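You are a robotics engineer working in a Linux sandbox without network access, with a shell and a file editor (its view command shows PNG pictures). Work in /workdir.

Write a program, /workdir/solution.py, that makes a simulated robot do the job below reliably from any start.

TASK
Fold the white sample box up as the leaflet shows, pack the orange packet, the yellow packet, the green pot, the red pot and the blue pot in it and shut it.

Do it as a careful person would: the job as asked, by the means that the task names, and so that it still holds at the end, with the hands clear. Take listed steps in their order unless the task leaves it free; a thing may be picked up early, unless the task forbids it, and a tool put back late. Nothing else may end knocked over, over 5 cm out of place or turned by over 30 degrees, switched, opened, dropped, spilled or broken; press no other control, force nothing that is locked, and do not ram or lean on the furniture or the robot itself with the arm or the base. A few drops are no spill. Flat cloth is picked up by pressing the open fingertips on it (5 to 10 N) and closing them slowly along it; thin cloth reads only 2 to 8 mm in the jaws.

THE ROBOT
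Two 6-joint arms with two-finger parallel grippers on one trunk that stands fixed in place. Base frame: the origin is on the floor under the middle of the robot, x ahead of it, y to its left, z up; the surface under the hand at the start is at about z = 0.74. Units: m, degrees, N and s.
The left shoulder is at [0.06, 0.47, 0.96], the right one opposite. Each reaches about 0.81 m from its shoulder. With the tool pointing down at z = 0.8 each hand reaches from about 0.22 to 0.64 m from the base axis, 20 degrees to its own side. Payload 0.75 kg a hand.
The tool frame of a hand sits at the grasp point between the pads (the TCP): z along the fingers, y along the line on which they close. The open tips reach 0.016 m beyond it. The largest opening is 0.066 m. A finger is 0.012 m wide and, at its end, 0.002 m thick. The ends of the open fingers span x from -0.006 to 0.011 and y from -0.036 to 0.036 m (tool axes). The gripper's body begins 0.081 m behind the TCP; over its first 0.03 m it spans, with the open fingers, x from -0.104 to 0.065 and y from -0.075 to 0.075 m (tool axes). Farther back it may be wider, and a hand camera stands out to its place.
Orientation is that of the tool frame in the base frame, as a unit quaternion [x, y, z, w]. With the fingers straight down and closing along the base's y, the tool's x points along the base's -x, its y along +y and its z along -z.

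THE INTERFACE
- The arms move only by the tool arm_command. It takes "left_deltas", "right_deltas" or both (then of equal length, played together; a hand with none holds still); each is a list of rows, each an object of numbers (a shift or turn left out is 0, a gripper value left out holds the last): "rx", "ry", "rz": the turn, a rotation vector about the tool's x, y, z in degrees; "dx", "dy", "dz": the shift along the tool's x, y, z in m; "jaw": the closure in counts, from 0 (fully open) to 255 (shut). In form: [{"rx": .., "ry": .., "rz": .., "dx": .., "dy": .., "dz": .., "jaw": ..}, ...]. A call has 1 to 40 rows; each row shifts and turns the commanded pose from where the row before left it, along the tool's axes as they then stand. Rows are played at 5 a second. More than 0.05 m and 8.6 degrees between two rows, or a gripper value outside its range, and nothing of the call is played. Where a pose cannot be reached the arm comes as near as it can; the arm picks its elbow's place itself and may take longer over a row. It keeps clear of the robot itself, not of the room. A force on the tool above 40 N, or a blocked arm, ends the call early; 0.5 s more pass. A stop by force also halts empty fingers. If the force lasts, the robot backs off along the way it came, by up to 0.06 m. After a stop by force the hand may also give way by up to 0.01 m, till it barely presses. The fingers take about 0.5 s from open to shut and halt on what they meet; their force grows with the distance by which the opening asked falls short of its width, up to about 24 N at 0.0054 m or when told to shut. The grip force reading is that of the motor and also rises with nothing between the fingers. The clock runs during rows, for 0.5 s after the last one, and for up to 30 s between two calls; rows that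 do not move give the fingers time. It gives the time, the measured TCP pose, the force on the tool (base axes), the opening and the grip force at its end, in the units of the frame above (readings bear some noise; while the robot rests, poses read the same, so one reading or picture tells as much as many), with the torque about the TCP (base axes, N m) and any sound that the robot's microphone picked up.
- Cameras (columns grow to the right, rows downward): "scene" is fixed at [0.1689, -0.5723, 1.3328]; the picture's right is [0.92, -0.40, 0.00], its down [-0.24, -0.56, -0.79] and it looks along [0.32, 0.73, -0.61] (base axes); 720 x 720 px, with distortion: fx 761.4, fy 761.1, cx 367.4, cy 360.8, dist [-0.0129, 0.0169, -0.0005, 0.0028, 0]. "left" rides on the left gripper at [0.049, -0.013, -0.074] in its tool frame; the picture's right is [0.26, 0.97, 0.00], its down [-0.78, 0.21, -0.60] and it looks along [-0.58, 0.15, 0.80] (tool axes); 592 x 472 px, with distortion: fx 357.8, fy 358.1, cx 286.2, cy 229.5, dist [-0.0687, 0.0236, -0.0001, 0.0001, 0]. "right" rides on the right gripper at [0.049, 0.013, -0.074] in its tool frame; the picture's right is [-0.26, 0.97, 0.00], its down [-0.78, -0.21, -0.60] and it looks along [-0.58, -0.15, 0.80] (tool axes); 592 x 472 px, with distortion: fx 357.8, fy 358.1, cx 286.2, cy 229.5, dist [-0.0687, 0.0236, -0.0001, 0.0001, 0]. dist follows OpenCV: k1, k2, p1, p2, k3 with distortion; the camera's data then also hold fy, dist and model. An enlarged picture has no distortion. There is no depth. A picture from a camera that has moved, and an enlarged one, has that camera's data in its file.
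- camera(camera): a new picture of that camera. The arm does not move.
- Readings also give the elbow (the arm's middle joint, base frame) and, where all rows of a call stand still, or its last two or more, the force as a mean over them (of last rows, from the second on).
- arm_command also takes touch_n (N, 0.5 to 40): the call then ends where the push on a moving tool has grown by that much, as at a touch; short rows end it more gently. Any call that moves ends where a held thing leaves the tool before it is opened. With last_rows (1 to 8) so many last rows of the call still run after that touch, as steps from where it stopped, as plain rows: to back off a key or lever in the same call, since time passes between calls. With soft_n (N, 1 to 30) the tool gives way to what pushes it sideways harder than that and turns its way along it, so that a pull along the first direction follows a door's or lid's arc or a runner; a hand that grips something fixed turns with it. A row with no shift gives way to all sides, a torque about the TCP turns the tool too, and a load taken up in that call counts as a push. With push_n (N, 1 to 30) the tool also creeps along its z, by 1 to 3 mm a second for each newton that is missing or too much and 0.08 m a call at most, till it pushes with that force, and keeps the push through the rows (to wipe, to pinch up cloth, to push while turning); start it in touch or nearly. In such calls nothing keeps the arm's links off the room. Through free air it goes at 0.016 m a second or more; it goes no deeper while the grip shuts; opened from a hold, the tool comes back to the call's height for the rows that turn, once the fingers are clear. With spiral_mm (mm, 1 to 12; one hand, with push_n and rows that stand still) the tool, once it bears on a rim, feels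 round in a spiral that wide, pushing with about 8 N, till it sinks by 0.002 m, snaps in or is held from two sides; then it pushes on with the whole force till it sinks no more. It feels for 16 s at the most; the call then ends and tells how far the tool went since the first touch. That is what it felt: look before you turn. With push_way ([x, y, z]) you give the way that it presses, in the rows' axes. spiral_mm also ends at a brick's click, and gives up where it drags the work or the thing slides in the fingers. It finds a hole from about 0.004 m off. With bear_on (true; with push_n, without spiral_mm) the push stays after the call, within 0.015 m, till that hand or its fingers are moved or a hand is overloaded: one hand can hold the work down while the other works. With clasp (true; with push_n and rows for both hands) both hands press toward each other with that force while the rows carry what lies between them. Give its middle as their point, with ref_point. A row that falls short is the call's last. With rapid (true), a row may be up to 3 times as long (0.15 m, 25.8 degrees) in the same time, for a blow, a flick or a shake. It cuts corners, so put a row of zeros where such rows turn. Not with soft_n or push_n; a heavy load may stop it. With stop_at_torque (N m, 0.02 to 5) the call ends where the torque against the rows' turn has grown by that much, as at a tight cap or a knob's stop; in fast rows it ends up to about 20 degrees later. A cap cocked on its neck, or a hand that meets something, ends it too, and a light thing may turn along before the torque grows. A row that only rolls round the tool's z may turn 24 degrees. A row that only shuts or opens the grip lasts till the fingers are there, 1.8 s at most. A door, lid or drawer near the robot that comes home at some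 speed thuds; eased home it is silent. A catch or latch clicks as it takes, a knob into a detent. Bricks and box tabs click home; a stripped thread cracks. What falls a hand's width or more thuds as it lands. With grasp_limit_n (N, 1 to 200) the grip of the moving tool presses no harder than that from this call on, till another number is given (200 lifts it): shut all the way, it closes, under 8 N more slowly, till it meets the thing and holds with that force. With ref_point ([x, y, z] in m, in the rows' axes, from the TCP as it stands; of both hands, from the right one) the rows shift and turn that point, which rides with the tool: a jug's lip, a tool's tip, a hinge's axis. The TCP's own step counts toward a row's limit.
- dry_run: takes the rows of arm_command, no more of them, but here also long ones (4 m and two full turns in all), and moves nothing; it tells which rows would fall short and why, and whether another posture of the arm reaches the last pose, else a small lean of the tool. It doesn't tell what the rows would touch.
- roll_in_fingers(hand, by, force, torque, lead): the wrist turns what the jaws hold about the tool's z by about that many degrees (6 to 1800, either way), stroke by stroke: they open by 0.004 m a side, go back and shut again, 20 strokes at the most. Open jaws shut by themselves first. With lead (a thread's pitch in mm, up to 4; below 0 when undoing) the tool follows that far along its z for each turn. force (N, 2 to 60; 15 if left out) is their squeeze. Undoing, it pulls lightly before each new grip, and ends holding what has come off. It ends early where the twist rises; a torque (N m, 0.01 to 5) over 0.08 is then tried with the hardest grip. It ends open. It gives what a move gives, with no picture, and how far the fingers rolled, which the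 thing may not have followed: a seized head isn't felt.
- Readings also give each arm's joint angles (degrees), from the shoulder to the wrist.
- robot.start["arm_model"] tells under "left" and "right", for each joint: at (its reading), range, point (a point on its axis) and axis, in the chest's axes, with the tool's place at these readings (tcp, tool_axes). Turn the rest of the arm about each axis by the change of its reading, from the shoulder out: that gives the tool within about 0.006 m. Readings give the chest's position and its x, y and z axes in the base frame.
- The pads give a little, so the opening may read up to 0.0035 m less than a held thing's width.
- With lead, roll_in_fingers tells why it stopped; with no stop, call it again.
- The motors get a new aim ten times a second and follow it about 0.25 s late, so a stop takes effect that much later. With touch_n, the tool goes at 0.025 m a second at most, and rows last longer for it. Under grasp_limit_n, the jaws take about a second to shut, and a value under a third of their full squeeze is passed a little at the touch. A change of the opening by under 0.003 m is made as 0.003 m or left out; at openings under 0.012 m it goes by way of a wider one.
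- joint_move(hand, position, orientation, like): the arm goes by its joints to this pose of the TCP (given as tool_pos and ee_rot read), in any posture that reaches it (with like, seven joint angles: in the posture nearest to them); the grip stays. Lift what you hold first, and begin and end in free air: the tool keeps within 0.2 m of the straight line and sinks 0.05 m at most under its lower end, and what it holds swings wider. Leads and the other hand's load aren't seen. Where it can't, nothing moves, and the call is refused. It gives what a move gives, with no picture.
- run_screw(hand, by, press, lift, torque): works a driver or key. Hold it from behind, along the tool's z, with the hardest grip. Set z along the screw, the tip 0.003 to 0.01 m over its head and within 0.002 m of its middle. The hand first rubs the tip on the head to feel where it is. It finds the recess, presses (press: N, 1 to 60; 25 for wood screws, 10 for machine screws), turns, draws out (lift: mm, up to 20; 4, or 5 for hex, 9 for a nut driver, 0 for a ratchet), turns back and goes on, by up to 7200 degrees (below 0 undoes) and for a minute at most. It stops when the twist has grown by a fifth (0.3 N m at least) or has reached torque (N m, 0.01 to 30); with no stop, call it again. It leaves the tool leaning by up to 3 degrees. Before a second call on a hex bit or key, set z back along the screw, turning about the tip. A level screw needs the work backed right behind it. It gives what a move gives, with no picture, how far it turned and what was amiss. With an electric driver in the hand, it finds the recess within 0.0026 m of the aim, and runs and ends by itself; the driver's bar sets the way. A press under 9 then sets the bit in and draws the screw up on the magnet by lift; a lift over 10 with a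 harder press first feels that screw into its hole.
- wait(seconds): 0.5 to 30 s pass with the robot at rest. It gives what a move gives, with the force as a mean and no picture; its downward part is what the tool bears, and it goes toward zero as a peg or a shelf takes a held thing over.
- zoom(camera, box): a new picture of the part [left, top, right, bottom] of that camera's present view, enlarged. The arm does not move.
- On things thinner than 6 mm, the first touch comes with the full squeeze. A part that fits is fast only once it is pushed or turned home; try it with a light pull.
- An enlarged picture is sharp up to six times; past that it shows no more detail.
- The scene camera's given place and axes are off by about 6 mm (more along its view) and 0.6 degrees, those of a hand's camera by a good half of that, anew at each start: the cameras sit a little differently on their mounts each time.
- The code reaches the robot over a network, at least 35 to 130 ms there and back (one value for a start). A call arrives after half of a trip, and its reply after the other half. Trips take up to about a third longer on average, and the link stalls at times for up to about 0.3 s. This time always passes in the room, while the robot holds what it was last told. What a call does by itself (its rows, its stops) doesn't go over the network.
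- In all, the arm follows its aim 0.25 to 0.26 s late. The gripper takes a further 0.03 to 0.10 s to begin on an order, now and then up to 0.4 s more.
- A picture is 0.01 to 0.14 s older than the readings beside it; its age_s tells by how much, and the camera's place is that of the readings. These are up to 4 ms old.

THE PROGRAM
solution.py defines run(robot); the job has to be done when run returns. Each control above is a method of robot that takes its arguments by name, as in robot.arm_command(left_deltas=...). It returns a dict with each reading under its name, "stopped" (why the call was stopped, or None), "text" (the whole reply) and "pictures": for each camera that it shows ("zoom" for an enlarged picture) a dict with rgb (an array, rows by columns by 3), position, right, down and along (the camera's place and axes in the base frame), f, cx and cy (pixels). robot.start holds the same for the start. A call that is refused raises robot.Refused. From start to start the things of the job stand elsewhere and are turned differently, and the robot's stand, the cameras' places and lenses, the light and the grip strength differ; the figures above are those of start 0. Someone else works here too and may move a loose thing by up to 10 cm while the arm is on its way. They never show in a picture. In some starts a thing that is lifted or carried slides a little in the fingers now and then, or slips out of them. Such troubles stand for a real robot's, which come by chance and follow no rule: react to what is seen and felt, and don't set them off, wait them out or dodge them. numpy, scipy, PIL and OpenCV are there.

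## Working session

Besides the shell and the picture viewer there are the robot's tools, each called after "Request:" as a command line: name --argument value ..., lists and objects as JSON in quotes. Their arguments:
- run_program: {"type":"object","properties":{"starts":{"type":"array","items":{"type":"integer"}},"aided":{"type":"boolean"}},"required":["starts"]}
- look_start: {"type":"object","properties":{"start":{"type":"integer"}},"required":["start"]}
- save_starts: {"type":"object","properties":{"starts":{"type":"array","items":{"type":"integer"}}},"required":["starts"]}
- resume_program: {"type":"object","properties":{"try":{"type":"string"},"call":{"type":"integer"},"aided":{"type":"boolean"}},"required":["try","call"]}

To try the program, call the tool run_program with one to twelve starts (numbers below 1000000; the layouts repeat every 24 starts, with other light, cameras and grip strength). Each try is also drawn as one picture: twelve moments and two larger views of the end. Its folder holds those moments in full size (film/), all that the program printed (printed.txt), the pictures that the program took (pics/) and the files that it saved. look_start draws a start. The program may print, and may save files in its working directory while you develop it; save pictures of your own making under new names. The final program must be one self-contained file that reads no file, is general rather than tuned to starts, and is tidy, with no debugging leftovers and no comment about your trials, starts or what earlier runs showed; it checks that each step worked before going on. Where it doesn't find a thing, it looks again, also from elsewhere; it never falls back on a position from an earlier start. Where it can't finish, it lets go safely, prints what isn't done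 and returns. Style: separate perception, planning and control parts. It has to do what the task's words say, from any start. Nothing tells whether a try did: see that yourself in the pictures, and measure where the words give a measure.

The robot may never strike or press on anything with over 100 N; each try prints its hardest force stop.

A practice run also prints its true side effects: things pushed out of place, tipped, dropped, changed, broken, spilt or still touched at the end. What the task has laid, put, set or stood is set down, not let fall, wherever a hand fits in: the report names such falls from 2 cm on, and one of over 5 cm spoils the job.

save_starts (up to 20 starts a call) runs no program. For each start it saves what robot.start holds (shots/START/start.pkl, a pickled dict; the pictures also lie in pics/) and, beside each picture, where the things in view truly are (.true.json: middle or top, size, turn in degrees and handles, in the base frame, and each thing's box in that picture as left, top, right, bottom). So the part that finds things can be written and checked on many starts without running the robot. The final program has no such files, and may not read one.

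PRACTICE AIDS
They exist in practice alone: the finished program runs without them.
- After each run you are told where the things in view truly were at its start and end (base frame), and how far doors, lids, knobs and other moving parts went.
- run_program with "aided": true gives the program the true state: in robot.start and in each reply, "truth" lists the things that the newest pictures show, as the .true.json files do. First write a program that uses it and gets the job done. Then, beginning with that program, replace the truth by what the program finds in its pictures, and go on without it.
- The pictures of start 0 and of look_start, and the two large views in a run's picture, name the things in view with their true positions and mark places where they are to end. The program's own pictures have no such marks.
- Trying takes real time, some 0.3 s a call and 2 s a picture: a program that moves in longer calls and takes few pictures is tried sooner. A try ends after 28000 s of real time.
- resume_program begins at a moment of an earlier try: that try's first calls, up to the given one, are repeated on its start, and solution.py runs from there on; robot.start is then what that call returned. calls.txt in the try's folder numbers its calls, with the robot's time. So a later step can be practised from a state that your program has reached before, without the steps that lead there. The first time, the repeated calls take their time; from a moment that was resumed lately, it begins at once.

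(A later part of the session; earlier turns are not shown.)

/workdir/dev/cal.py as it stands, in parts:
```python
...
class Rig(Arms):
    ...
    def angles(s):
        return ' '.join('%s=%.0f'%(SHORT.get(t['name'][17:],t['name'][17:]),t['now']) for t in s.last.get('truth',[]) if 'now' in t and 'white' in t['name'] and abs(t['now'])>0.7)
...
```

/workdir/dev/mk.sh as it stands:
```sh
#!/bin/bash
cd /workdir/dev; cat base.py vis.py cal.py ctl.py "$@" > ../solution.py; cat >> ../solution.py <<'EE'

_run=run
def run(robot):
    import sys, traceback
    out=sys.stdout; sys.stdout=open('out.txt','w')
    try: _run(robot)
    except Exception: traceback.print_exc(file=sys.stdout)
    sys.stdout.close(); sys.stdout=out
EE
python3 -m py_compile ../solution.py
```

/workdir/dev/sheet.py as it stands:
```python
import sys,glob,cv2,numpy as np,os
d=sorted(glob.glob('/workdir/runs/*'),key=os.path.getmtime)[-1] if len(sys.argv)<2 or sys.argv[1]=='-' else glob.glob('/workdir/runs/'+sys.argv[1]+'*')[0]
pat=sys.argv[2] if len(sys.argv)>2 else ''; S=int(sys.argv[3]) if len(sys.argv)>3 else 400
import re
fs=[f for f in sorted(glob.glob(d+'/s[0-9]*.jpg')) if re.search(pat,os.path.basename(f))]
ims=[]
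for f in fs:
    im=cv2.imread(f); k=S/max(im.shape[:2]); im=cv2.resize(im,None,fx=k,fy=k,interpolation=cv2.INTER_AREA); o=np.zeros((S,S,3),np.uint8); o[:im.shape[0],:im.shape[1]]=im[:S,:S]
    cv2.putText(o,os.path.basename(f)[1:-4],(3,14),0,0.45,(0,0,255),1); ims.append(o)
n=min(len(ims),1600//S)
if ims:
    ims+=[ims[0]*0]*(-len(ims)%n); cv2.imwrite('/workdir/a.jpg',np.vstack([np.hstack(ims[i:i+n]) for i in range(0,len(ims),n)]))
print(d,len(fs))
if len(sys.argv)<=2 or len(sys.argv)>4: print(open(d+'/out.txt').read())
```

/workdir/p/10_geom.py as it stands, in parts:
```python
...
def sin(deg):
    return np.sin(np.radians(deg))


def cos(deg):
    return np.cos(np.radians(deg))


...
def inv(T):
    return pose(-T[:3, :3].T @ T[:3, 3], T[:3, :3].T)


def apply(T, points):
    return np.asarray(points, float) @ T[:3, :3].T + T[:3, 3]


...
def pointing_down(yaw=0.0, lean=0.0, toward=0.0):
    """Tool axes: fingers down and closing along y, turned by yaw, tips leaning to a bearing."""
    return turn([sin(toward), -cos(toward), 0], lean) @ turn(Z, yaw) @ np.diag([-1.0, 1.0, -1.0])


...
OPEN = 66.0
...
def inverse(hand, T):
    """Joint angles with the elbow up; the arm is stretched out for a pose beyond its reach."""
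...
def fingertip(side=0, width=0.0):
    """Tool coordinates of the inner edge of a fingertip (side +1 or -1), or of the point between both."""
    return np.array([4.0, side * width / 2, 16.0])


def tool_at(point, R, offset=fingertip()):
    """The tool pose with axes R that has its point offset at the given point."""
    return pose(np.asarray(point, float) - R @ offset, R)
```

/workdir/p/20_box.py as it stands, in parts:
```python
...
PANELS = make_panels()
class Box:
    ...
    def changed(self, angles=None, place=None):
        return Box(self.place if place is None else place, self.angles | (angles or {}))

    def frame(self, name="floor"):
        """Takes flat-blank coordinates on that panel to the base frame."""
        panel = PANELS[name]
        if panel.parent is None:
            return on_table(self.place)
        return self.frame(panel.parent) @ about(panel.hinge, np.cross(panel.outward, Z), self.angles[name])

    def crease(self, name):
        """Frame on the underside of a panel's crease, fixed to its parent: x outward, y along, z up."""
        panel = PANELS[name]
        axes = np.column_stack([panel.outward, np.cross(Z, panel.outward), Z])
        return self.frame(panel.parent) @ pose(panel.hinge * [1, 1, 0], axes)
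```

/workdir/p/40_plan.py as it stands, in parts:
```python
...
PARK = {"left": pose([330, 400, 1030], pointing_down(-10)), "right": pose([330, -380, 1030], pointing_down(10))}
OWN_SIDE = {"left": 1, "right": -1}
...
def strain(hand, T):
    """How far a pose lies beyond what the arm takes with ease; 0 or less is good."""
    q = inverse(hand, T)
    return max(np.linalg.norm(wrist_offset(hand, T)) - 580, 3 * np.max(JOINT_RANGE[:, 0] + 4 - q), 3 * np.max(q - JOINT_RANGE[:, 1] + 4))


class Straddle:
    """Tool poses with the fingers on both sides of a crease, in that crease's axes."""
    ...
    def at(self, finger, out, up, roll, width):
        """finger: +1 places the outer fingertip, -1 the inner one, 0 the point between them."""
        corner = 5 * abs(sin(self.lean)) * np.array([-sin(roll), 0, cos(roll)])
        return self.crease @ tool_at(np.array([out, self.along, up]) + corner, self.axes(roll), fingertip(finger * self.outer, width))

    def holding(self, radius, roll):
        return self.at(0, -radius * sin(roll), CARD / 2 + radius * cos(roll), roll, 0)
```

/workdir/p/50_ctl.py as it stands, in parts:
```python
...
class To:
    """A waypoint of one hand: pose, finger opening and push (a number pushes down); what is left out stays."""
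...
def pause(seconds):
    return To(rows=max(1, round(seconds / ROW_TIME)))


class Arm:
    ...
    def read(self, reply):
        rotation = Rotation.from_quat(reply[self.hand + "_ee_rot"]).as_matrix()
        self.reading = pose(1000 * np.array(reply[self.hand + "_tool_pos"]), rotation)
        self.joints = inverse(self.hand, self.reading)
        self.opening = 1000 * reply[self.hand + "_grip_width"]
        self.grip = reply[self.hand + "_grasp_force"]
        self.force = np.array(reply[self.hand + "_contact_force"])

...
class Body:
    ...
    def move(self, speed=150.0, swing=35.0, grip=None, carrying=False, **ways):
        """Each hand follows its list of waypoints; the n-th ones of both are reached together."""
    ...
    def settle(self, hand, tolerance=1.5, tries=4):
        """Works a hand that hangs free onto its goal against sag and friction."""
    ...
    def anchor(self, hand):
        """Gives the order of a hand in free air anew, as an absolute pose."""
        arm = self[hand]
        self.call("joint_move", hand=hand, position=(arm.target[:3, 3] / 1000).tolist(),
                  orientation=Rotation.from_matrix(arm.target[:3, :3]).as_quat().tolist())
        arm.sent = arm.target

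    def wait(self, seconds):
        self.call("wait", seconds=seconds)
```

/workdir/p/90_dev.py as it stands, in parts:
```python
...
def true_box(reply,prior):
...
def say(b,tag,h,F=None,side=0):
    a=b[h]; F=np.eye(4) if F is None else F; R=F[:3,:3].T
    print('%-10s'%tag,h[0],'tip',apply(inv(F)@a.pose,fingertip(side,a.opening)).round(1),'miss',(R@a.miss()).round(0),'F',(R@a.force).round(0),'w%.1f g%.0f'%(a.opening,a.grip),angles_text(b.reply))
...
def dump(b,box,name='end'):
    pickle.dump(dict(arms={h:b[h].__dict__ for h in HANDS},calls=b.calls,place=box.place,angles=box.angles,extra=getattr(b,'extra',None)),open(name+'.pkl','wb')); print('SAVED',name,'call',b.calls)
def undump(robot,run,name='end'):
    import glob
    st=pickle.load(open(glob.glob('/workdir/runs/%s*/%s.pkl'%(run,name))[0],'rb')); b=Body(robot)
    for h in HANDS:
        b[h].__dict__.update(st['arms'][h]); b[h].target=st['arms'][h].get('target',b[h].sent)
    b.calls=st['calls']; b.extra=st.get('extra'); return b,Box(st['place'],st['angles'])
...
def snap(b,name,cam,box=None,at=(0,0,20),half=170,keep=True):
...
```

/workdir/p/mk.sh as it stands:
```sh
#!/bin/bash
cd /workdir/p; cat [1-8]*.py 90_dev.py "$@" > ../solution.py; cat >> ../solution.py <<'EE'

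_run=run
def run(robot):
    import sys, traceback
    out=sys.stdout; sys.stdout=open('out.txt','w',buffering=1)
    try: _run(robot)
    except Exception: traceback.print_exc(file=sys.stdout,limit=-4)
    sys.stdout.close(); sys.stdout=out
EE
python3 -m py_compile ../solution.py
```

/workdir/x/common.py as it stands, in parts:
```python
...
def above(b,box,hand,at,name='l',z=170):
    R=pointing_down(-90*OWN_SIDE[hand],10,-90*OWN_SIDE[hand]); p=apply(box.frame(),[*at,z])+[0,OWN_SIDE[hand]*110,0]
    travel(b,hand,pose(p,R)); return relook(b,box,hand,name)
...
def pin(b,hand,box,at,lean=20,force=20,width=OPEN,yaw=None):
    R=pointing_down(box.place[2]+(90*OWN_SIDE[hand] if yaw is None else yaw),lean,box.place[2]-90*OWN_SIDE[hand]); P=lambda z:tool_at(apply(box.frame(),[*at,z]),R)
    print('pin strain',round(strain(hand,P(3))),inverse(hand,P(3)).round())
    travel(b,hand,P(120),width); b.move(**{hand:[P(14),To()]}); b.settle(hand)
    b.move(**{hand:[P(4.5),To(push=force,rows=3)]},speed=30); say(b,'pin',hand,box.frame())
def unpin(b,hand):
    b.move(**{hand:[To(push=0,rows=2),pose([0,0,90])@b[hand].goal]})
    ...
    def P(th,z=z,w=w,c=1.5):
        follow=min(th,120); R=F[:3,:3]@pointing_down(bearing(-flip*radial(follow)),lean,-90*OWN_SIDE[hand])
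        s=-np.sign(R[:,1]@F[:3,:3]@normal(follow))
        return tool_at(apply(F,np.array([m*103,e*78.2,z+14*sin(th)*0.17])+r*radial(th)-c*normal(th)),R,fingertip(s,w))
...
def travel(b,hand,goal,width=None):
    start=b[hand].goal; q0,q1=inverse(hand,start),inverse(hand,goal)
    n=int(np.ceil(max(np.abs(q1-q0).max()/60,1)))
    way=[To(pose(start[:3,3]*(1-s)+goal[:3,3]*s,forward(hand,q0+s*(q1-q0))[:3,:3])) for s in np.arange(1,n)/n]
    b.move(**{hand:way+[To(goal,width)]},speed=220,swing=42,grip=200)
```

```bash
cd /workdir; python3 dev/sheet.py - '' 320 1 | sed -E 's/ (WT|IW|FW|ENF|EFF|SN|SF|ENB|EFB)=[0-9]+//g'
```

```text
/workdir/runs/051_start6 11
far wing [(-20, [19, -40, -40]), (-10, [-4, -58, -55]), (0, [-26, -71, -66]), (10, [-41, -80, -73]), (20, [-49, -85, -44])]
near wing [(-20, [-124, -95, -43]), (-10, [-119, -89, -34]), (0, [-109, -79, -24]), (10, [-96, -67, -11]), (20, [-80, -52, 3])]
flap [(-20, [-72, -40, 24]), (-10, [-88, -56, 5]), (0, [-101, -69, -10]), (10, [-111, -79, -22]), (20, [-116, -86, -32])]
far wing 1
B          r tip [-16.6  -0.9   4. ] miss [ 2.  1. -1.] F [11.  3. 29.] w61.2 g0 WF=1 @394,62,2,-1
A          r tip [-17.5  -0.9   7.9] miss [ 3.  1. -1.] F [-2. -5. 25.] w62.4 g0 @394,62,2,-1
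  eB 0.96 rB 0.70 eA 1.06 rA -6.31 r0 -2.27
   [ 0.93  1.04 -2.84]
pinch      r tip [-18.9  -1.3   3.9] miss [ 1.  1. -1.] F [10.  3. 18.] w60.6 g10 @392,62,2,-1
   [ 1.13  0.88 -2.6 ]
roll14     r tip [-19.5  -1.2   4.4] miss [ 5.  1. -1.] F [ 6. -0. 20.] w58.8 g10 WF=25 @392,62,2,-1
roll24     r tip [-19.6  -0.8   4.4] miss [ 5.  1. -1.] F [ 5.  1. 25.] w56.7 g7 WF=41 @392,62,2,-1
away       r tip [-17.1  -0.9  66.8] miss [-3.  1.  3.] F [ 0.  1. -2.] w66.0 g0 WF=19 @392,62,2,-1
far wing 19
pinch      r tip [-21.   -0.3   3.7] miss [ 0.  0. -1.] F [ 8.  4. 15.] w59.7 g8 WF=20 @390,62,2,-2
roll20     r tip [-21.4   0.2   4.6] miss [ 5. -0. -0.] F [ 2.  1. 21.] w53.7 g10 WF=54 @390,62,2,-2
roll32     r tip [-21.6   0.6   4.9] miss [ 5. -1. -0.] F [ 1.  1. 22.] w47.7 g5 WF=74 @390,62,2,-2
roll46     r tip [-21.7   1.2   5.3] miss [ 7. -1.  2.] F [-6. -5. 28.] w34.8 g0 WF=105 @390,62,2,-2
away       r tip [-18.5   1.   71.6] miss [-3. -1. -2.] F [-4. -4.  0.] w65.7 g0 WF=57 @389,61,2,-1
far wing 57
close      r tip [-10.6   1.3   4.2] miss [ 1. -1. -1.] F [ 9.  6. 16.] w15.0 g2 WF=92 @388,61,2,-2
face       r tip [ 0.1  2.4 26.8] miss [-3. -2. -4.] F [-4. -3.  8.] w6.6 g24 WF=66 @376,61,2,-3
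over       r tip [-15.7   8.7  28.3] miss [ -3.  -8. -16.] F [-8. -8. 32.] w2.1 g20 WF=145 WN=3 @397,64,7,-3 tilt3
held       r tip [-15.7   8.8  28.6] miss [ -3.  -9. -16.] F [-5. -6. 30.] w2.1 g19 WF=145 WN=3 @397,64,8,-3 tilt3
away       r tip [ 4.8 -0.4 80.1] miss [2. 0. 1.] F [ 1.  1. -2.] w30.0 g0 WF=84 WN=1 @392,56,1,-2
WF=84 WN=1 @392,56,1,-2
SAVED farwing call 370
near wing 1
B          r tip [-14.7   0.4   4.2] miss [ 0. -0. -1.] F [ 9.  5. 32.] w60.9 g0 WN=1 WF=84 @392,56,2,-2
A          r tip [-16.7   1.    8. ] miss [ 2. -1. -2.] F [ 5. -1. 19.] w63.3 g2 WN=1 WF=84 @393,57,2,-2
  eB 1.24 rB 0.85 eA 1.49 rA -5.93 r0 -2.29
   [ 1.22  0.91 -2.44]
pinch      r tip [-17.4   0.2   4.1] miss [ 5. -0. -1.] F [ 8.  5. 25.] w50.7 g8 WN=1 WF=84 @393,57,2,-2
   [ 1.7   1.08 -2.69]
roll14     r tip [-17.4   0.3   4.1] miss [ 3. -0. -1.] F [11.  6. 26.] w49.5 g10 WN=22 WF=84 @393,57,2,-2
roll24     r tip [-17.6   0.4   4.2] miss [ 3. -0. -1.] F [12.  6. 28.] w48.3 g6 WN=34 WF=84 @393,57,2,-2
away       r tip [-19.9  -0.1  69.4] miss [2. 0. 0.] F [-2. -3. -2.] w66.0 g0 WN=15 WF=84 @395,57,2,-2
near wing 15
pinch      r tip [-19.3  -0.2   4.1] miss [ 2.  0. -1.] F [ 6.  3. 23.] w52.8 g8 WN=15 WF=84 @395,57,2,-2
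roll20     r tip [-19.6   0.3   4.3] miss [ 2. -0. -1.] F [ 8.  5. 26.] w49.5 g7 WN=44 WF=84 @395,57,2,-2
roll32     r tip [-17.7   0.2   4.7] miss [ 1. -0. -0.] F [11.  6. 27.] w44.7 g11 WN=60 WF=84 @395,57,2,-2
roll46     r tip [-17.5   0.2   4.3] miss [-1. -0. -0.] F [10.  8. 31.] w41.4 g5 WN=76 WF=84 @395,57,2,-2
away       r tip [-17.9  -0.8  69.7] miss [0. 1. 0.] F [-2. -3. -1.] w66.0 g0 WN=42 WF=84 @396,58,2,-2
near wing 42
close      r tip [-8.4  0.9  4. ] miss [-1. -1. -1.] F [ 7.  5. 25.] w14.1 g0 WN=76 WF=84 @396,58,2,-2
face       r tip [-2.  -0.3 22. ] miss [2. 0. 1.] F [-1. -2. -0.] w2.4 g18 WN=82 WF=84 @396,59,10,-3 tilt5
over       r tip [-27.5  -6.2  29.1] miss [  6.   6. -17.] F [12.  9. 25.] w3.0 g20 WN=134 WF=84 @418,64,14,-3 tilt7
held       r tip [-27.9  -6.5  29.6] miss [  7.   6. -18.] F [13.  9. 24.] w2.7 g19 WN=134 WF=84 @418,65,14,-3 tilt7
away       r tip [ 2.   0.  81.5] miss [ 3. -0. -0.] F [ 0. -1. -3.] w30.0 g0 WN=78 WF=84 @397,58,2,-3
WN=78 WF=84 @397,58,2,-3
SAVED nearwing call 408
flap 0
B          r tip [-15.7  -0.5   3.4] miss [ 1.  0. -0.] F [ 7. -1. 27.] w61.2 g0 WN=78 WF=84 @397,58,2,-3
A          r tip [-16.9  -2.2   7.5] miss [ 2.  2. -1.] F [ 3.  4. 14.] w63.0 g2 WN=78 WF=84 @397,59,2,-3
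  eB 0.43 rB 0.68 eA 0.80 rA -6.09 r0 -2.01
   [ 1.11  0.61 -2.33]
pinch      r tip [-17.8  -1.1   3.4] miss [ 4.  1. -0.] F [ 9. -4. 28.] w52.5 g10 WN=78 WF=84 @397,59,2,-3
   [ 1.28  0.42 -2.34]
roll14     r tip [-17.8  -0.9   4. ] miss [ 3.  1. -0.] F [11. -4. 25.] w51.3 g10 FL=21 WN=78 WF=84 @397,59,2,-3
roll24     r tip [-18.1  -0.6   4.4] miss [ 3.  0. -1.] F [12. -6. 28.] w50.1 g10 FL=34 WN=78 WF=84 @397,59,2,-3
away       r tip [-17.7  -0.8  69.6] miss [-0.  1.  0.] F [-4.  3. -2.] w66.0 g0 FL=15 WN=78 WF=84 @397,60,2,-3
flap 15
pinch      r tip [-18.   -0.9   3.6] miss [ 1.  1. -0.] F [ 7. -4. 23.] w53.1 g6 FL=15 WN=78 WF=84 @397,60,2,-3
roll20     r tip [-18.2  -0.7   4.3] miss [ 1.  1. -1.] F [ 9. -6. 26.] w49.5 g9 FL=44 WN=78 WF=84 @397,60,2,-3
roll32     r tip [-18.4  -0.7   4.7] miss [ 0.  1. -1.] F [ 8. -5. 27.] w46.5 g6 FL=60 WN=78 WF=84 @397,60,2,-3
roll46     r tip [-18.8  -0.5   4.8] miss [ 1.  1. -0.] F [ 8. -4. 29.] w42.3 g5 FL=79 WN=78 WF=84 @397,60,2,-3
away       r tip [-16.4   0.9  69.1] miss [-2. -1.  1.] F [-2.  3. -1.] w65.7 g0 FL=44 WF=84 WN=78 @397,61,2,-3
flap 44
close      r tip [-8.6  0.3  3.9] miss [-0. -0. -1.] F [ 7. -2. 23.] w13.2 g0 FL=79 WN=78 WF=84 @398,61,2,-3
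face       r tip [-0.5 -2.1 22.3] miss [-0.  2.  1.] F [-2.  1. -1.] w2.1 g19 FL=83 LID=4 WN=78 WF=84 BW=2 @398,58,2,-3
over       r tip [-24.8   4.1  25.3] miss [  5.  -4. -13.] F [10. -8. 23.] w2.7 g20 FL=135 LID=8 WN=78 WF=84 @405,78,1,-3
held       r tip [-25.    4.2  26. ] miss [  5.  -4. -14.] F [10. -8. 23.] w2.7 g20 FL=136 LID=8 WN=78 WF=84 @405,78,1,-3
away       r tip [ 5.2 -0.7 79.9] miss [1. 1. 1.] F [ 0. -0. -3.] w29.7 g0 FL=79 WF=84 WN=78 @397,55,2,-3
FL=79 WF=84 WN=78 @397,55,2,-3
SAVED flap call 441
```

```bash
cd /workdir/x; cat >> common.py <<'E'
def press_over(b,hand,box,name,along,lean,target,roll=40):
    a=b[hand]; d=PANELS[name].depth; th=box.angles[name]; S=Straddle(hand,box.crease(name),along,lean); C=S.crease
    mv=lambda *way,**k: b.move(**{hand:list(way)},**k); tell=lambda t,f=-1: say(b,t,hand,C,f*S.outer)
    inner=-0.8*d; w=min(OPEN,d*cos(th)-inner+14)
    travel(b,hand,S.at(-1,inner,75,0,w),w); mv(S.at(-1,inner,12,0,w),To()); b.settle(hand)
    mv(S.at(-1,inner,3,0,w),To(push=17,rows=3),To(),speed=25); tell('B')
    def width(th,roll):
        n=np.array([sin(th),-cos(th)]); return (1.5-n@[inner,1.5])/(n@[cos(roll),sin(roll)])
    mv(*[To(S.at(-1,inner,3,r,k),k) for r,k in ((15,w),(28,max(w-6,50)),(roll,46))],To(),swing=20,grip=200); tell('rolled')
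    for t in (120,140,target):
        k=width(t,roll); mv(To(S.at(-1,inner,3,roll,k),k,rows=3),pause(.4)); tell('to%d w%.0f'%(t,k))
    b.wait(3); tell('held')
    mv(To(S.at(-1,inner,3,30,50),50,rows=4),To(S.at(-1,inner,5,15,56),56,push=0,rows=3),S.at(-1,inner+8,70,5,56)); tell('away')
E
cat > e17.py <<'E'
def run(robot):
    b,box=undump(robot,'051','flap'); h='right'; mv=lambda *way,**k: b.move(right=list(way),**k)
    for name in ('far wing','near wing'):
        press_over(b,h,box,name,0,0,156); box=true_box(b.reply,box)
    dump(b,box,'wings')
    C=box.crease('front wall'); R=box.frame()[:3,:3]@pointing_down(0,25,-90); P=lambda z: tool_at(apply(C,[-3.5,0,z]),R)
    print(strain('left',P(50)),inverse('left',P(50)))
    travel(b,'left',P(100),0); b.move(left=[P(62),To()]); b.settle('left'); b.move(left=[P(52.5),To(push=15,rows=3),To()],speed=30); say(b,'pin','left',C)
    def H(bw,lid=0,fl=79,r=24):
        F=box.changed({'back wall':bw,'lid':lid}).crease('flap'); return Straddle(h,F,0,0).holding(r,fl-90)
    print([round(strain(h,H(t))) for t in (0,15,30,45,60)])
    travel(b,h,H(0,r=80),30); mv(H(0,r=50),To()); b.settle(h); mv(H(0),To(width=0),pause(.6),grip=20,speed=60); say(b,'pinch',h,box.frame())
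    for t in (8,16,24,32,40):
        mv(H(t),To(),speed=60); say(b,'lift%d'%t,h,box.frame())
    snap(b,'end','scene',box,(0,-100,30),half=250); dump(b,box)
E
cd ../p; ./mk.sh ../x/common.py ../x/e17.py
```

```text
(no output)
```

Request:
resume_program --try "051_start6" --call 441 --aided true

```text
start 6: the program ran to its end; ended at 897 s after 37 calls; force stops 0; side effects: sample box roll is still touched; sample box flap is still touched; picture: runs/052_start6/film.png
truly, at the start (base frame, m): white sample box middle [0.389, 0.011, 0.741], turned -177.0 degrees; orange packet middle [0.598, -0.048, 0.75], turned -99.0 degrees; white sample box inside top [0.389, 0.01, 0.743], turned -177.0 degrees; yellow packet middle [0.607, -0.196, 0.75], turned -97.0 degrees; green pot middle [0.554, 0.194, 0.75], turned -89.0 degrees; red pot middle [0.6, 0.108, 0.75], turned -102.0 degrees; blue pot middle [0.596, 0.031, 0.75], turned -80.0 degrees; white sample box wall top middle [0.382, 0.144, 0.741], turned to -0.0 degrees (shut 90.0, open 0.0); white sample box inner wall middle [0.38, 0.171, 0.741], turned to 0.0 degrees (shut 90.0, open 0.0); white sample box front wall middle [0.383, 0.117, 0.741], turned to -0.0 degrees (shut 90.0, open 0.0); white sample box right front ear middle [0.258, 0.112, 0.741], turned to -0.0 degrees (shut 90.0, open 0.0); white sample box back wall middle [0.395, -0.094, 0.741], turned to -0.0 degrees (shut 90.0, open 0.0); white sample box right back ear middle [0.27, -0.101, 0.741], turned to 0.0 degrees (shut 90.0, open 0.0); white sample box lid middle [0.401, -0.195, 0.741], turned to 0.0 degrees (shut 90.0, open 0.0); white sample box right lid wing middle [0.286, -0.204, 0.741], turned to 0.0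 degrees (shut 90.0, open 0.0); white sample box right side middle [0.264, 0.004, 0.741], turned to 0.0 degrees (shut 90.0, open 0.0)
truly, at the end (base frame, m): white sample box middle [0.395, 0.055, 0.749], turned 176.0 degrees; orange packet middle [0.598, -0.048, 0.75], turned -99.0 degrees; white sample box inside top [0.395, 0.054, 0.75], turned 176.0 degrees; yellow packet middle [0.607, -0.196, 0.75], turned -97.0 degrees; green pot middle [0.555, 0.194, 0.75], turned -89.0 degrees; red pot middle [0.6, 0.108, 0.75], turned -102.0 degrees; blue pot middle [0.596, 0.031, 0.75], turned -80.0 degrees; white sample box wall top middle [0.4, 0.136, 0.79], turned to 91.2 degrees (shut 90.0, open 0.0); white sample box lid flap middle [0.38, -0.176, 0.887], turned to 77.5 degrees (shut 90.0, open 0.0); white sample box front wall middle [0.4, 0.138, 0.766], turned to 90.5 degrees (shut 90.0, open 0.0); white sample box inner wall middle [0.4, 0.131, 0.766], turned to 87.9 degrees (shut 90.0, open 0.0); white sample box lid middle [0.383, -0.129, 0.819], turned to 28.9 degrees (shut 90.0, open 0.0); white sample box left lid wing middle [0.48, -0.125, 0.835], turned to 91.0 degrees (shut 90.0, open 0.0); white sample box right lid wing middle [0.285, -0.113, 0.834], turned to 85.7 degrees (shut 90.0, open 0.0); white sample box right side middle [0.293, 0.064, 0.773], turned to 89.4 degrees (shut 90.0, open 0.0); white sample box left side middle [0.496, 0.051, 0.773], turned to 89.4 degrees (shut 90.0, open 0.0)
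truly, parts that move: white sample box wall top turns from 90 (shut) to 0 (open) degrees: -0 at the start, -0 to 91.3 on the way, 91.2 at the end; white sample box inner wall turns from 90 (shut) to 0 (open) degrees: 0 at the start, 0 to 87.9 on the way, 87.9 at the end; white sample box front wall turns from 90 (shut) to 0 (open) degrees: -0 at the start, -0 to 90.5 on the way, 90.5 at the end; white sample box right front ear turns from 90 (shut) to 0 (open) degrees: -0 at the start, -0 to -0 on the way, -0 at the end; white sample box back wall turns from 90 (shut) to 0 (open) degrees: -0 at the start, -0.2 to 1.8 on the way, -0 at the end; white sample box right back ear turns from 90 (shut) to 0 (open) degrees: 0 at the start, 0 to 69.5 on the way, 69.4 at the end; white sample box lid turns from 90 (shut) to 0 (open) degrees: 0 at the start, -0.1 to 28.9 on the way, 28.9 at the end; white sample box right lid wing turns from 90 (shut) to 0 (open) degrees: 0 at the start, 0 to 146.3 on the way, 85.7 at the end
```

```bash
cd /workdir; python3 dev/sheet.py - '' 500 1 | sed -E 's/ (WT|IW|FW|ENF|EFF)=[0-9]+//g'
```

```text
/workdir/runs/052_start6 1
B          r tip [-32.7  -0.8   3.8] miss [ 1.  1. -1.] F [ 3.  2. 28.] w50.1 g0 WF=84 FL=79 EFB=68 WN=78 ENB=70 SF=89 @397,55,2,-3
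rolled     r tip [-33.4   0.4   5.1] miss [ 2. -0. -2.] F [-1. -1. 25.] w44.1 g0 WF=108 FL=79 EFB=68 WN=78 ENB=70 SF=89 SN=89 @397,55,2,-3
to120 w29  r tip [-30.4  -0.4   5.3] miss [-1.  0. -2.] F [ 4.  4. 25.] w26.7 g0 WF=131 FL=79 EFB=68 WN=78 ENB=70 SF=89 SN=89 @397,55,2,-3
to140 w21  r tip [-28.5  -2.2   5.2] miss [-3.  2. -1.] F [ 8.  4. 22.] w18.9 g0 WF=142 FL=79 EFB=68 WN=78 ENB=70 SF=89 SN=89 @396,54,2,-4
to156 w15  r tip [-27.9  -2.1   5.1] miss [-4.  2. -2.] F [ 3.  2. 22.] w12.9 g0 WF=156 FL=79 EFB=68 WN=78 ENB=70 SF=89 SN=89 @396,54,2,-4
held       r tip [-27.9  -2.    5.2] miss [-3.  2. -1.] F [ 4.  2. 24.] w12.3 g0 WF=157 FL=79 EFB=68 WN=78 ENB=70 SF=89 SN=89 @396,54,2,-4
away       r tip [-27.   -3.1  64.1] miss [3. 3. 6.] F [ 0.  1. -3.] w55.5 g0 WF=91 FL=79 EFB=68 WN=78 ENB=69 SF=89 @393,54,2,-4
B          r tip [-32.4   0.2   4.1] miss [-0. -0. -1.] F [ 3.  4. 29.] w55.2 g0 WN=78 FL=79 ENB=69 WF=91 EFB=68 SN=89 SF=89 @393,54,2,-4
rolled     r tip [-32.8   1.1   4.4] miss [ 1. -1. -1.] F [ 5.  6. 29.] w43.8 g0 WN=93 FL=79 ENB=69 WF=91 EFB=68 SN=89 SF=89 @393,54,2,-4
to120 w29  r tip [-28.7   1.    4.5] miss [-2. -1. -1.] F [ 7.  8. 28.] w26.4 g0 WN=116 FL=79 ENB=69 WF=91 EFB=68 SN=89 SF=89 @393,54,2,-4
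to140 w21  r tip [-27.9   0.9   4.4] miss [-3. -1. -1.] F [ 7.  7. 29.] w18.9 g0 WN=128 FL=79 ENB=69 WF=91 EFB=68 SN=89 SF=89 @393,54,2,-4
to156 w15  r tip [-27.5   0.8   4.6] miss [-4. -1. -1.] F [ 8.  6. 28.] w12.6 g0 WN=146 FL=79 ENB=69 WF=91 EFB=68 SN=89 SF=89 @393,54,2,-4
held       r tip [-27.6   0.7   4.5] miss [-4. -0. -1.] F [ 7.  7. 28.] w12.6 g0 WN=146 FL=79 ENB=69 WF=91 EFB=68 SN=89 SF=89 @393,54,2,-4
away       r tip [-22.7  -0.4  68.8] miss [-1.  0.  1.] F [-3. -4. -2.] w55.8 g0 WN=86 FL=79 ENB=69 WF=91 SN=89 EFB=68 SF=89 @395,55,2,-4
SAVED wings call 460
-102.61434057323758 [-35.24  30.8  101.33 -34.5   39.46  -6.21]
pin        l tip [-0.4  1.  51.1] miss [-3. -1.  1.] F [-1. -2. 19.] w0.0 g26 WN=86 SN=89 SF=89 FL=79 ENB=69 @395,55,2,-4
[-120, -124, -91, -19, 66]
pinch      r tip [   0.8 -283.5   25.1] miss [-1. -4. -0.] F [-3. -2.  2.] w2.1 g21 FL=79 WF=91 WN=86 SN=89 SF=89 @395,55,2,-4
lift8      r tip [   0.9 -278.9   53.8] miss [-1. -3. -0.] F [ 1.  2. -4.] w2.1 g21 FL=78 LID=3 WF=91 WN=86 SN=89 SF=89 @395,55,3,-4 tilt1
lift16     r tip [   0.7 -270.8   81.3] miss [-1. -2. -1.] F [-3. -2.  0.] w2.1 g21 FL=78 LID=6 WF=91 WN=86 SN=89 SF=89 @394,55,4,-4 tilt2
lift24     r tip [   1.  -259.6  107.1] miss [-1. -0. -0.] F [-3. -5. -0.] w2.1 g21 FL=79 LID=12 WF=91 WN=86 SN=89 SF=89 @395,55,7,-4 tilt4
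lift32     r tip [   1.4 -245.   130. ] miss [-1.  2.  0.] F [-4. -5. -0.] w2.1 g20 FL=79 LID=19 WF=91 WN=86 SN=89 SF=89 @395,55,8,-4 tilt5
lift40     r tip [   1.1 -225.8  151.7] miss [-1.  2.  0.] F [-3. -6. -1.] w2.1 g21 FL=78 LID=29 WF=91 WN=86 SN=89 SF=89 @395,55,9,-4 tilt5
SAVED end call 478
```

```bash
cd /workdir/x; cat > e18.py <<'E'
def run(robot):
    b,box=undump(robot,'052','wings'); h='right'; mv=lambda *way,**k: b.move(right=list(way),**k)
    F=box.frame(); R=F[:3,:3]@pointing_down(0,22,-90); P=lambda z: tool_at(apply(F,[0,-15,z]),R)
    print(strain('left',P(3)),inverse('left',P(3)))
    travel(b,'left',P(120),0); b.move(left=[P(16),To()]); b.settle('left'); b.move(left=[P(5),To(push=18,rows=3),To()],speed=30); say(b,'pin','left',F)
    def H(bw,lid=0,fl=79,r=24):
        F=box.changed({'back wall':bw,'lid':lid}).crease('flap'); return Straddle(h,F,0,0).holding(r,fl-90)
    print([round(strain(h,H(t,0,79-t*.6))) for t in (0,15,30,45,60,70)])
    travel(b,h,H(0,r=80),30); mv(H(0,r=50),To()); b.settle(h); mv(H(0),To(width=0),pause(.6),grip=20,speed=60); say(b,'pinch',h,box.frame())
    for t in (6,12,20,30,40,50,60):
        mv(H(t,0,79-t*.6),To(),speed=60); say(b,'lift%d'%t,h,box.frame())
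    snap(b,'end','scene',box,(0,-100,30),half=250); dump(b,box)
E
cd ../p; ./mk.sh ../x/common.py ../x/e18.py
```

```text
(no output)
```

Request:
resume_program --try "052_start6" --call 460 --aided true

```text
start 6: the program ran to its end; ended at 900 s after 20 calls; force stops 0; side effects: sample box is still touched; sample box flap is still touched; picture: runs/053_start6/film.png
truly, at the start (base frame, m): white sample box middle [0.389, 0.011, 0.741], turned -177.0 degrees; orange packet middle [0.598, -0.048, 0.75], turned -99.0 degrees; white sample box inside top [0.389, 0.01, 0.743], turned -177.0 degrees; yellow packet middle [0.607, -0.196, 0.75], turned -97.0 degrees; green pot middle [0.554, 0.194, 0.75], turned -89.0 degrees; red pot middle [0.6, 0.108, 0.75], turned -102.0 degrees; blue pot middle [0.596, 0.031, 0.75], turned -80.0 degrees; white sample box wall top middle [0.382, 0.144, 0.741], turned to -0.0 degrees (shut 90.0, open 0.0); white sample box inner wall middle [0.38, 0.171, 0.741], turned to 0.0 degrees (shut 90.0, open 0.0); white sample box front wall middle [0.383, 0.117, 0.741], turned to -0.0 degrees (shut 90.0, open 0.0); white sample box right front ear middle [0.258, 0.112, 0.741], turned to -0.0 degrees (shut 90.0, open 0.0); white sample box back wall middle [0.395, -0.094, 0.741], turned to -0.0 degrees (shut 90.0, open 0.0); white sample box right back ear middle [0.27, -0.101, 0.741], turned to 0.0 degrees (shut 90.0, open 0.0); white sample box lid middle [0.401, -0.195, 0.741], turned to 0.0 degrees (shut 90.0, open 0.0); white sample box right lid wing middle [0.286, -0.204, 0.741], turned to 0.0 degrees (shut 90.0, open 0.0); white sample box right side middle [0.264, 0.004, 0.741], turned to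 0.0 degrees (shut 90.0, open 0.0)
truly, at the end (base frame, m): white sample box middle [0.392, 0.052, 0.744], turned 175.0 degrees; orange packet middle [0.598, -0.048, 0.75], turned -99.0 degrees; white sample box inside top [0.392, 0.05, 0.746], turned 175.0 degrees; yellow packet middle [0.607, -0.196, 0.75], turned -97.0 degrees; green pot middle [0.555, 0.194, 0.75], turned -89.0 degrees; red pot middle [0.6, 0.108, 0.75], turned -102.0 degrees; blue pot middle [0.596, 0.031, 0.75], turned -80.0 degrees; white sample box lid flap middle [0.376, -0.124, 0.921], turned to 31.6 degrees (shut 90.0, open 0.0); white sample box inner wall middle [0.399, 0.127, 0.766], turned to 91.7 degrees (shut 90.0, open 0.0); white sample box back wall middle [0.383, -0.053, 0.753], turned to 11.3 degrees (shut 90.0, open 0.0); white sample box front wall middle [0.4, 0.134, 0.766], turned to 89.4 degrees (shut 90.0, open 0.0); white sample box wall top middle [0.4, 0.132, 0.79], turned to 87.4 degrees (shut 90.0, open 0.0); white sample box left side middle [0.494, 0.043, 0.769], turned to 88.7 degrees (shut 90.0, open 0.0); white sample box left back ear middle [0.461, -0.041, 0.772], turned to 70.2 degrees (shut 90.0, open 0.0); white sample box lid middle [0.378, -0.102, 0.83], turned to 56.7 degrees (shut 90.0, open 0.0); white sample box left lid wing middle [0.476, -0.094, 0.84], turned to 91.0 degrees (shut 90.0, open 0.0)
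truly, parts that move: white sample box wall top turns from 90 (shut) to 0 (open) degrees: -0 at the start, -0 to 91.2 on the way, 87.4 at the end; white sample box inner wall turns from 90 (shut) to 0 (open) degrees: 0 at the start, 0 to 91.7 on the way, 91.7 at the end; white sample box front wall turns from 90 (shut) to 0 (open) degrees: -0 at the start, -0 to 89.4 on the way, 89.4 at the end; white sample box right front ear turns from 90 (shut) to 0 (open) degrees: -0 at the start, -0 to -0 on the way, -0 at the end; white sample box back wall turns from 90 (shut) to 0 (open) degrees: -0 at the start, -0.2 to 11.3 on the way, 11.3 at the end; white sample box right back ear turns from 90 (shut) to 0 (open) degrees: 0 at the start, 0 to 70.8 on the way, 70.8 at the end; white sample box lid turns from 90 (shut) to 0 (open) degrees: 0 at the start, 0 to 56.7 on the way, 56.7 at the end; white sample box right lid wing turns from 90 (shut) to 0 (open) degrees: 0 at the start, 0 to 146.3 on the way, 85.7 at the end
```

```bash
cd /workdir; python3 dev/sheet.py - '' 500 1 | sed -E 's/ (IW|FW|ENF|EFF)=[0-9]+//g'
```

```text
/workdir/runs/053_start6 1
-59.914558450331505 [-45.59  45.03  83.36 -26.    39.46 -23.48]
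pin        l tip [ -0.  -14.2   3. ] miss [ 0. -1.  2.] F [ 1. -2. 19.] w0.0 g26 WN=86 WT=91 SN=89 SF=89 ENB=69 EFB=68 @395,55,1,-4
[-120, -135, -136, -88, -30, 10]
pinch      r tip [   2.1 -283.9   26. ] miss [-2. -3. -1.] F [-2. -1.  2.] w2.1 g20 FL=78 WT=91 SN=89 SF=89 ENB=69 @395,55,1,-4
lift6      r tip [   1.7 -282.3   47. ] miss [-2. -3. -1.] F [ 2.  3. -4.] w2.1 g20 FL=73 BW=4 WT=91 LID=3 SN=89 SF=89 ENB=69 @395,55,1,-4
lift12     r tip [   1.8 -277.9   68.4] miss [-2. -3. -1.] F [ 2.  3. -4.] w2.1 g20 FL=69 BW=8 WT=91 LID=5 SN=89 SF=89 ENB=69 @395,55,1,-4
lift20     r tip [   0.7 -268.9   93. ] miss [-1. -3.  1.] F [ 2.  3. -5.] w2.1 g20 FL=63 BW=9 WT=91 LID=14 SN=89 SF=89 ENB=70 @394,54,1,-4
lift30     r tip [  -2.2 -250.6  125. ] miss [ 2. -4.  1.] F [-1.  2. -5.] w2.1 g20 FL=53 BW=9 WT=91 SN=89 SF=89 LID=27 ENB=70 @393,54,1,-5
lift40     r tip [  -4.8 -228.1  149.5] miss [ 5. -5.  5.] F [-3.  1. -8.] w2.1 g20 FL=44 BW=10 WT=91 SN=89 SF=89 ENB=70 EFB=69 @393,53,1,-5
lift50     r tip [  -5.6 -202.8  171. ] miss [ 5. -4.  8.] F [ -3.  -0. -12.] w2.1 g21 FL=38 BW=10 WT=89 SN=89 SF=89 ENB=70 EFB=70 @392,52,3,-5 tilt1
lift60     r tip [  -4.2 -175.3  188. ] miss [ 4. -1. 11.] F [ -3.  -3. -14.] w2.1 g21 FL=32 BW=11 WT=88 SN=89 SF=89 ENB=71 EFB=70 @392,52,4,-5 tilt2
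SAVED end call 480
```

```bash
cd /workdir/x; python3 - <<'E'
s=open('common.py').read()
s=s[:s.index('def press_over')]
s+='''def press_over(b,hand,box,name,along,lean,target,roll=42,inner=-23):
    a=b[hand]; d=PANELS[name].depth; th=box.angles[name]; S=Straddle(hand,box.crease(name),along,lean); C=S.crease
    mv=lambda *way,**k: b.move(**{hand:list(way)},**k); tell=lambda t,f=-1: say(b,t,hand,C,f*S.outer)
    w=min(OPEN,max(d*cos(th)-inner+14,40)); inner=max(inner,d*cos(th)+5-w)
    travel(b,hand,S.at(-1,inner,75,0,w),w); mv(S.at(-1,inner,12,0,w),To()); b.settle(hand)
    mv(S.at(-1,inner,3,0,w),To(push=18,rows=3),To(S.at(-1,inner,3,4,8-inner),8-inner,rows=int(w/6)),To(),speed=25,grip=24); tell('close')
    def width(th,roll,inner):
        n=np.array([sin(th),-cos(th)]); return (1.5-n@[inner,2.5])/(n@[cos(roll),sin(roll)])
    mv(*[To(S.at(-1,inner,3,r,k),k) for r,k in ((16,6-inner),(29,5-inner),(roll,3-inner))],To(),swing=20); tell('rolled')
    at=apply(inv(C)@a.pose,fingertip(-S.outer,a.opening))[0]
    k=width(target,roll,inner); mv(To(S.at(-1,inner,3,roll,k),k,rows=4),pause(.6)); tell('to%d w%.1f'%(target,k))
    b.wait(2); tell('held')
    mv(To(S.at(-1,inner,3,roll-6,36),36,rows=3),To(S.at(-1,inner,5,12,46),46,push=0,rows=4),S.at(-1,inner,70,5,46)); tell('away')
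def ear(b,hand,box,name,target=148,lean=8,z=27,Q=30):
    a=b[hand]; mv=lambda *way,**k: b.move(**{hand:list(way)},**k)
    side=PANELS[name].parent; m=np.sign(PANELS[name].hinge[0]); e=PANELS[name].outward[1]; F=box.frame(); sg=box.angles[side]
    R=F[:3,:3]@pointing_down(-90*OWN_SIDE[hand],lean,-90*OWN_SIDE[hand]); s=-m*np.sign(R[:,1]@F[:3,0])
    P=lambda p,q,w,z=z,z0=z: To(tool_at(apply(F,[m*(101.5+z0/np.tan(np.radians(sg))-p),e*(78.2-q),z]),R,fingertip(s,w)),w)
    print(name,'strain',[round(strain(hand,P(*k).pose)) for k in ((-20,-35,14),(22,Q,24))])
    p0=-20-21/np.tan(np.radians(sg))+35*min(0,sin(box.angles[name]))
    t=P(p0,-35,12,85); travel(b,hand,t.pose,12); mv(P(p0,-35,12,58),To()); b.settle(hand); mv(P(p0,-35,12),To(),speed=80); say(b,'start',hand,F,s)
    mv(P(-5,-36,16),P(12,-35,32),P(26,-23,46),P(35,-5,52),To(),speed=50); say(b,'mid',hand,F,s)
    pe=(Q+6)*np.tan(np.radians(180-target))+1.7
    mv(P(35,15,48),P(30,Q,36),P(pe,Q,pe+1.5),pause(.6),speed=40); say(b,'top',hand,F,s)
    b.wait(2)
    mv(P(34,Q-6,48),P(36,-8,52),P(36,-16,52,85),speed=90); say(b,'away',hand,F,s)
'''
open('common.py','w').write(s)
E
cat > e19.py <<'E'
def run(robot):
    b,box=undump(robot,'030','sides'); b.anchor('left'); b.anchor('right')
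    travel(b,'left',PARK['left']); box=above(b,box,'right',(0,0))
    press_over(b,'right',box,'far side',0,15,146); box=true_box(b.reply,box)
    press_over(b,'right',box,'near side',0,0,146); box=true_box(b.reply,box); box=above(b,box,'right',(0,-100)); dump(b,box,'sides')
    pin(b,'left',box,(0,110),yaw=90)
    ear(b,'right',box,'far back ear',lean=15)
    ear(b,'right',box,'near back ear'); box=above(b,box,'right',(0,-100))
    unpin(b,'left'); travel(b,'left',PARK['left'])
    pin(b,'right',box,(0,-130)); box=above(b,box,'left',(0,0))
    ear(b,'left',box,'far front ear',140); ear(b,'left',box,'near front ear',140)
    unpin(b,'right'); travel(b,'right',PARK['right']); box=above(b,box,'left',(0,100)); dump(b,box,'ears'); snap(b,'end','scene',box,(0,0,30),half=220)
E
cd ../p; ./mk.sh ../x/common.py ../x/e19.py; grep -n "self.lean" 40_plan.py | head -3; cat ../x/e4.py ../x/e5.py
```

```text
23:        self.lean = lean
26:        return turn(Y, -roll) @ turn(X, self.lean) @ pointing_down(-90 * self.outer)
30:        corner = 5 * abs(sin(self.lean)) * np.array([-sin(roll), 0, cos(roll)])
def run(robot):
    b,box=undump(robot,'030','sides')
    pin(b,'right',box,(0,-110),yaw=90)
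    ear(b,'left',box,'far front ear'); box=above(b,box,'left',(0,100)); dump(b,box,'ear1')
    ear(b,'left',box,'near front ear'); box=above(b,box,'left',(0,100)); dump(b,box)
def run(robot):
    b,box=undump(robot,'031')
    unpin(b,'right'); b.move(right=[PARK['right']],speed=220,swing=42)
    pin(b,'left',box,(0,110),yaw=90)
    ear(b,'right',box,'far back ear',lean=15,top=134,hold=8); box=above(b,box,'right',(0,-100))
    ear(b,'right',box,'near back ear',top=134,hold=8); box=above(b,box,'right',(0,-100))
    unpin(b,'left'); b.move(right=[PARK['right']],speed=220,swing=42); box=above(b,box,'left',(0,100)); dump(b,box,'ears')
    global PANELS
    PANELS['wall top'].depth=53.8
    fold_pass(b,'left',box,'wall top',0,0); box=above(b,box,'left',(0,100)); print(angles_text(b.reply)); dump(b,box)
```

```bash
cd /workdir/x; cat >> common.py <<'E'
def easy(hand,box,name,along=0,rolls=(-6,46)):
    cost=lambda l: max(0,15+max(strain(hand,Straddle(hand,box.crease(name),along,l).at(-1,-20,3,r,50)) for r in rolls))+0.2*abs(l)
    l=min(range(-24,25,4),key=cost); print('lean',name,hand,l,round(cost(l))); return l
E
sed -i "s/'far side',0,15,146/'far side',-30,easy('right',box,'far side',-30),146/; s/'near side',0,0,146/'near side',0,easy('right',box,'near side'),146/" e19.py; cd ../p; ./mk.sh ../x/common.py ../x/e19.py
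```

```text
(no output)
```

Request:
resume_program --try "030_start6" --call 122 --aided true

```text
start 6: the program ran to its end; ended at 243 s after 7 calls; force stops 0; side effects: sample box is still touched; picture: runs/054_start6/film.png
truly, at the start (base frame, m): white sample box middle [0.389, 0.011, 0.741], turned -177.0 degrees; orange packet middle [0.598, -0.048, 0.75], turned -99.0 degrees; white sample box inside top [0.389, 0.01, 0.743], turned -177.0 degrees; yellow packet middle [0.607, -0.196, 0.75], turned -97.0 degrees; green pot middle [0.554, 0.194, 0.75], turned -89.0 degrees; red pot middle [0.6, 0.108, 0.75], turned -102.0 degrees; blue pot middle [0.596, 0.031, 0.75], turned -80.0 degrees; white sample box wall top middle [0.382, 0.144, 0.741], turned to -0.0 degrees (shut 90.0, open 0.0); white sample box inner wall middle [0.38, 0.171, 0.741], turned to 0.0 degrees (shut 90.0, open 0.0); white sample box front wall middle [0.383, 0.117, 0.741], turned to -0.0 degrees (shut 90.0, open 0.0); white sample box right front ear middle [0.258, 0.112, 0.741], turned to -0.0 degrees (shut 90.0, open 0.0); white sample box back wall middle [0.395, -0.094, 0.741], turned to -0.0 degrees (shut 90.0, open 0.0); white sample box right back ear middle [0.27, -0.101, 0.741], turned to 0.0 degrees (shut 90.0, open 0.0); white sample box lid middle [0.401, -0.195, 0.741], turned to 0.0 degrees (shut 90.0, open 0.0); white sample box right lid wing middle [0.286, -0.204, 0.741], turned to 0.0 degrees (shut 90.0, open 0.0); white sample box right side middle [0.264, 0.004, 0.741], turned to 0.0 degrees (shut 90.0, open 0.0)
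truly, at the end (base frame, m): white sample box middle [0.39, 0.069, 0.742], turned 180.0 degrees; orange packet middle [0.598, -0.048, 0.75], turned -99.0 degrees; white sample box inside top [0.39, 0.068, 0.743], turned 180.0 degrees; yellow packet middle [0.607, -0.196, 0.75], turned -97.0 degrees; green pot middle [0.555, 0.194, 0.75], turned -89.0 degrees; red pot middle [0.6, 0.108, 0.75], turned -102.0 degrees; blue pot middle [0.596, 0.031, 0.75], turned -80.0 degrees; white sample box left side middle [0.496, 0.068, 0.765], turned to 79.3 degrees (shut 90.0, open 0.0); white sample box left back ear middle [0.496, -0.037, 0.765], turned to -1.3 degrees (shut 90.0, open 0.0); white sample box back wall middle [0.389, -0.036, 0.742], turned to -0.0 degrees (shut 90.0, open 0.0); white sample box left front ear middle [0.497, 0.176, 0.765], turned to 0.4 degrees (shut 90.0, open 0.0); white sample box left lid wing middle [0.504, -0.141, 0.742], turned to 1.4 degrees (shut 90.0, open 0.0); white sample box front wall middle [0.391, 0.175, 0.742], turned to 0.1 degrees (shut 90.0, open 0.0); white sample box lid middle [0.388, -0.137, 0.741], turned to 0.0 degrees (shut 90.0, open 0.0); white sample box wall top middle [0.391, 0.202, 0.742], turned to 0.0 degrees (shut 90.0, open 0.0); white sample box right side middle [0.284, 0.07, 0.765], turned to 80.4 degrees (shut 90.0, open 0.0)
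truly, parts that move: white sample box wall top turns from 90 (shut) to 0 (open) degrees: -0 at the start, -0 to 0.1 on the way, 0 at the end; white sample box inner wall turns from 90 (shut) to 0 (open) degrees: 0 at the start, 0 to 0 on the way, -0 at the end; white sample box front wall turns from 90 (shut) to 0 (open) degrees: -0 at the start, -0 to 0.5 on the way, 0.1 at the end; white sample box right front ear turns from 90 (shut) to 0 (open) degrees: -0 at the start, -2.7 to 0.4 on the way, -1.2 at the end; white sample box back wall turns from 90 (shut) to 0 (open) degrees: -0 at the start, -0.2 to 0.8 on the way, -0 at the end; white sample box right back ear turns from 90 (shut) to 0 (open) degrees: 0 at the start, -2.6 to 1.2 on the way, -1.2 at the end; white sample box lid turns from 90 (shut) to 0 (open) degrees: 0 at the start, 0 to 0 on the way, 0 at the end; white sample box right lid wing turns from 90 (shut) to 0 (open) degrees: 0 at the start, 0 to 0.9 on the way, 0.9 at the end
```

```bash
cd /workdir; python3 dev/sheet.py - '' 500 1
```

```text
/workdir/runs/054_start6 1
lean far side right 24 66
   TEXT 129 ['right hand out of reach, approached as far as the arm can: row 3 (row 3: joint 2 at its end (1 is at the shoulder); short by 0.012 m and 0.0 degrees)']
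Traceback (most recent call last):
  File "solution.py", line 630, in press_over
    travel(b,hand,S.at(-1,inner,75,0,w),w); mv(S.at(-1,inner,12,0,w),To()); b.settle(hand)
                                            ~~^^^^^^^^^^^^^^^^^^^^^^^^^^^^
  File "solution.py", line 628, in <lambda>
    mv=lambda *way,**k: b.move(**{hand:list(way)},**k); tell=lambda t,f=-1: say(b,t,hand,C,f*S.outer)
                        ~~~~~~^^^^^^^^^^^^^^^^^^^^^^^^
  File "solution.py", line 386, in move
    self.play(rows, carrying, {} if grip is None else {"grasp_limit_n": grip})
    ~~~~~~~~~^^^^^^^^^^^^^^^^^^^^^^^^^^^^^^^^^^^^^^^^^^^^^^^^^^^^^^^^^^^^^^^^^
  File "solution.py", line 400, in play
    raise Setback(stop or "a pose was out of reach")
<run_path>.Setback: a pose was out of reach
```

```bash
cd /workdir/x; python3 - <<'E'
s=open('e19.py').read()
s=s.replace("travel(b,'left',PARK['left']); box=above(b,box,'right',(0,0))\n    press_over(b,'right',box,'far side',-30,easy('right',box,'far side',-30),146); box=true_box(b.reply,box)",
"travel(b,'right',PARK['right']); box=above(b,box,'left',(0,0))\n    press_over(b,'left',box,'far side',30,easy('left',box,'far side',30),146); box=true_box(b.reply,box)")
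s=s.replace("press_over(b,'right',box,'near side',0,easy('right',box,'near side'),146); box=true_box(b.reply,box); box=above(b,box,'right',(0,-100))","press_over(b,'left',box,'near side',0,easy('left',box,'near side'),146); box=above(b,box,'left',(0,0))")
open('e19.py','w').write(s)
E
cd ../p; ./mk.sh ../x/common.py ../x/e19.py
```

```text
(no output)
```

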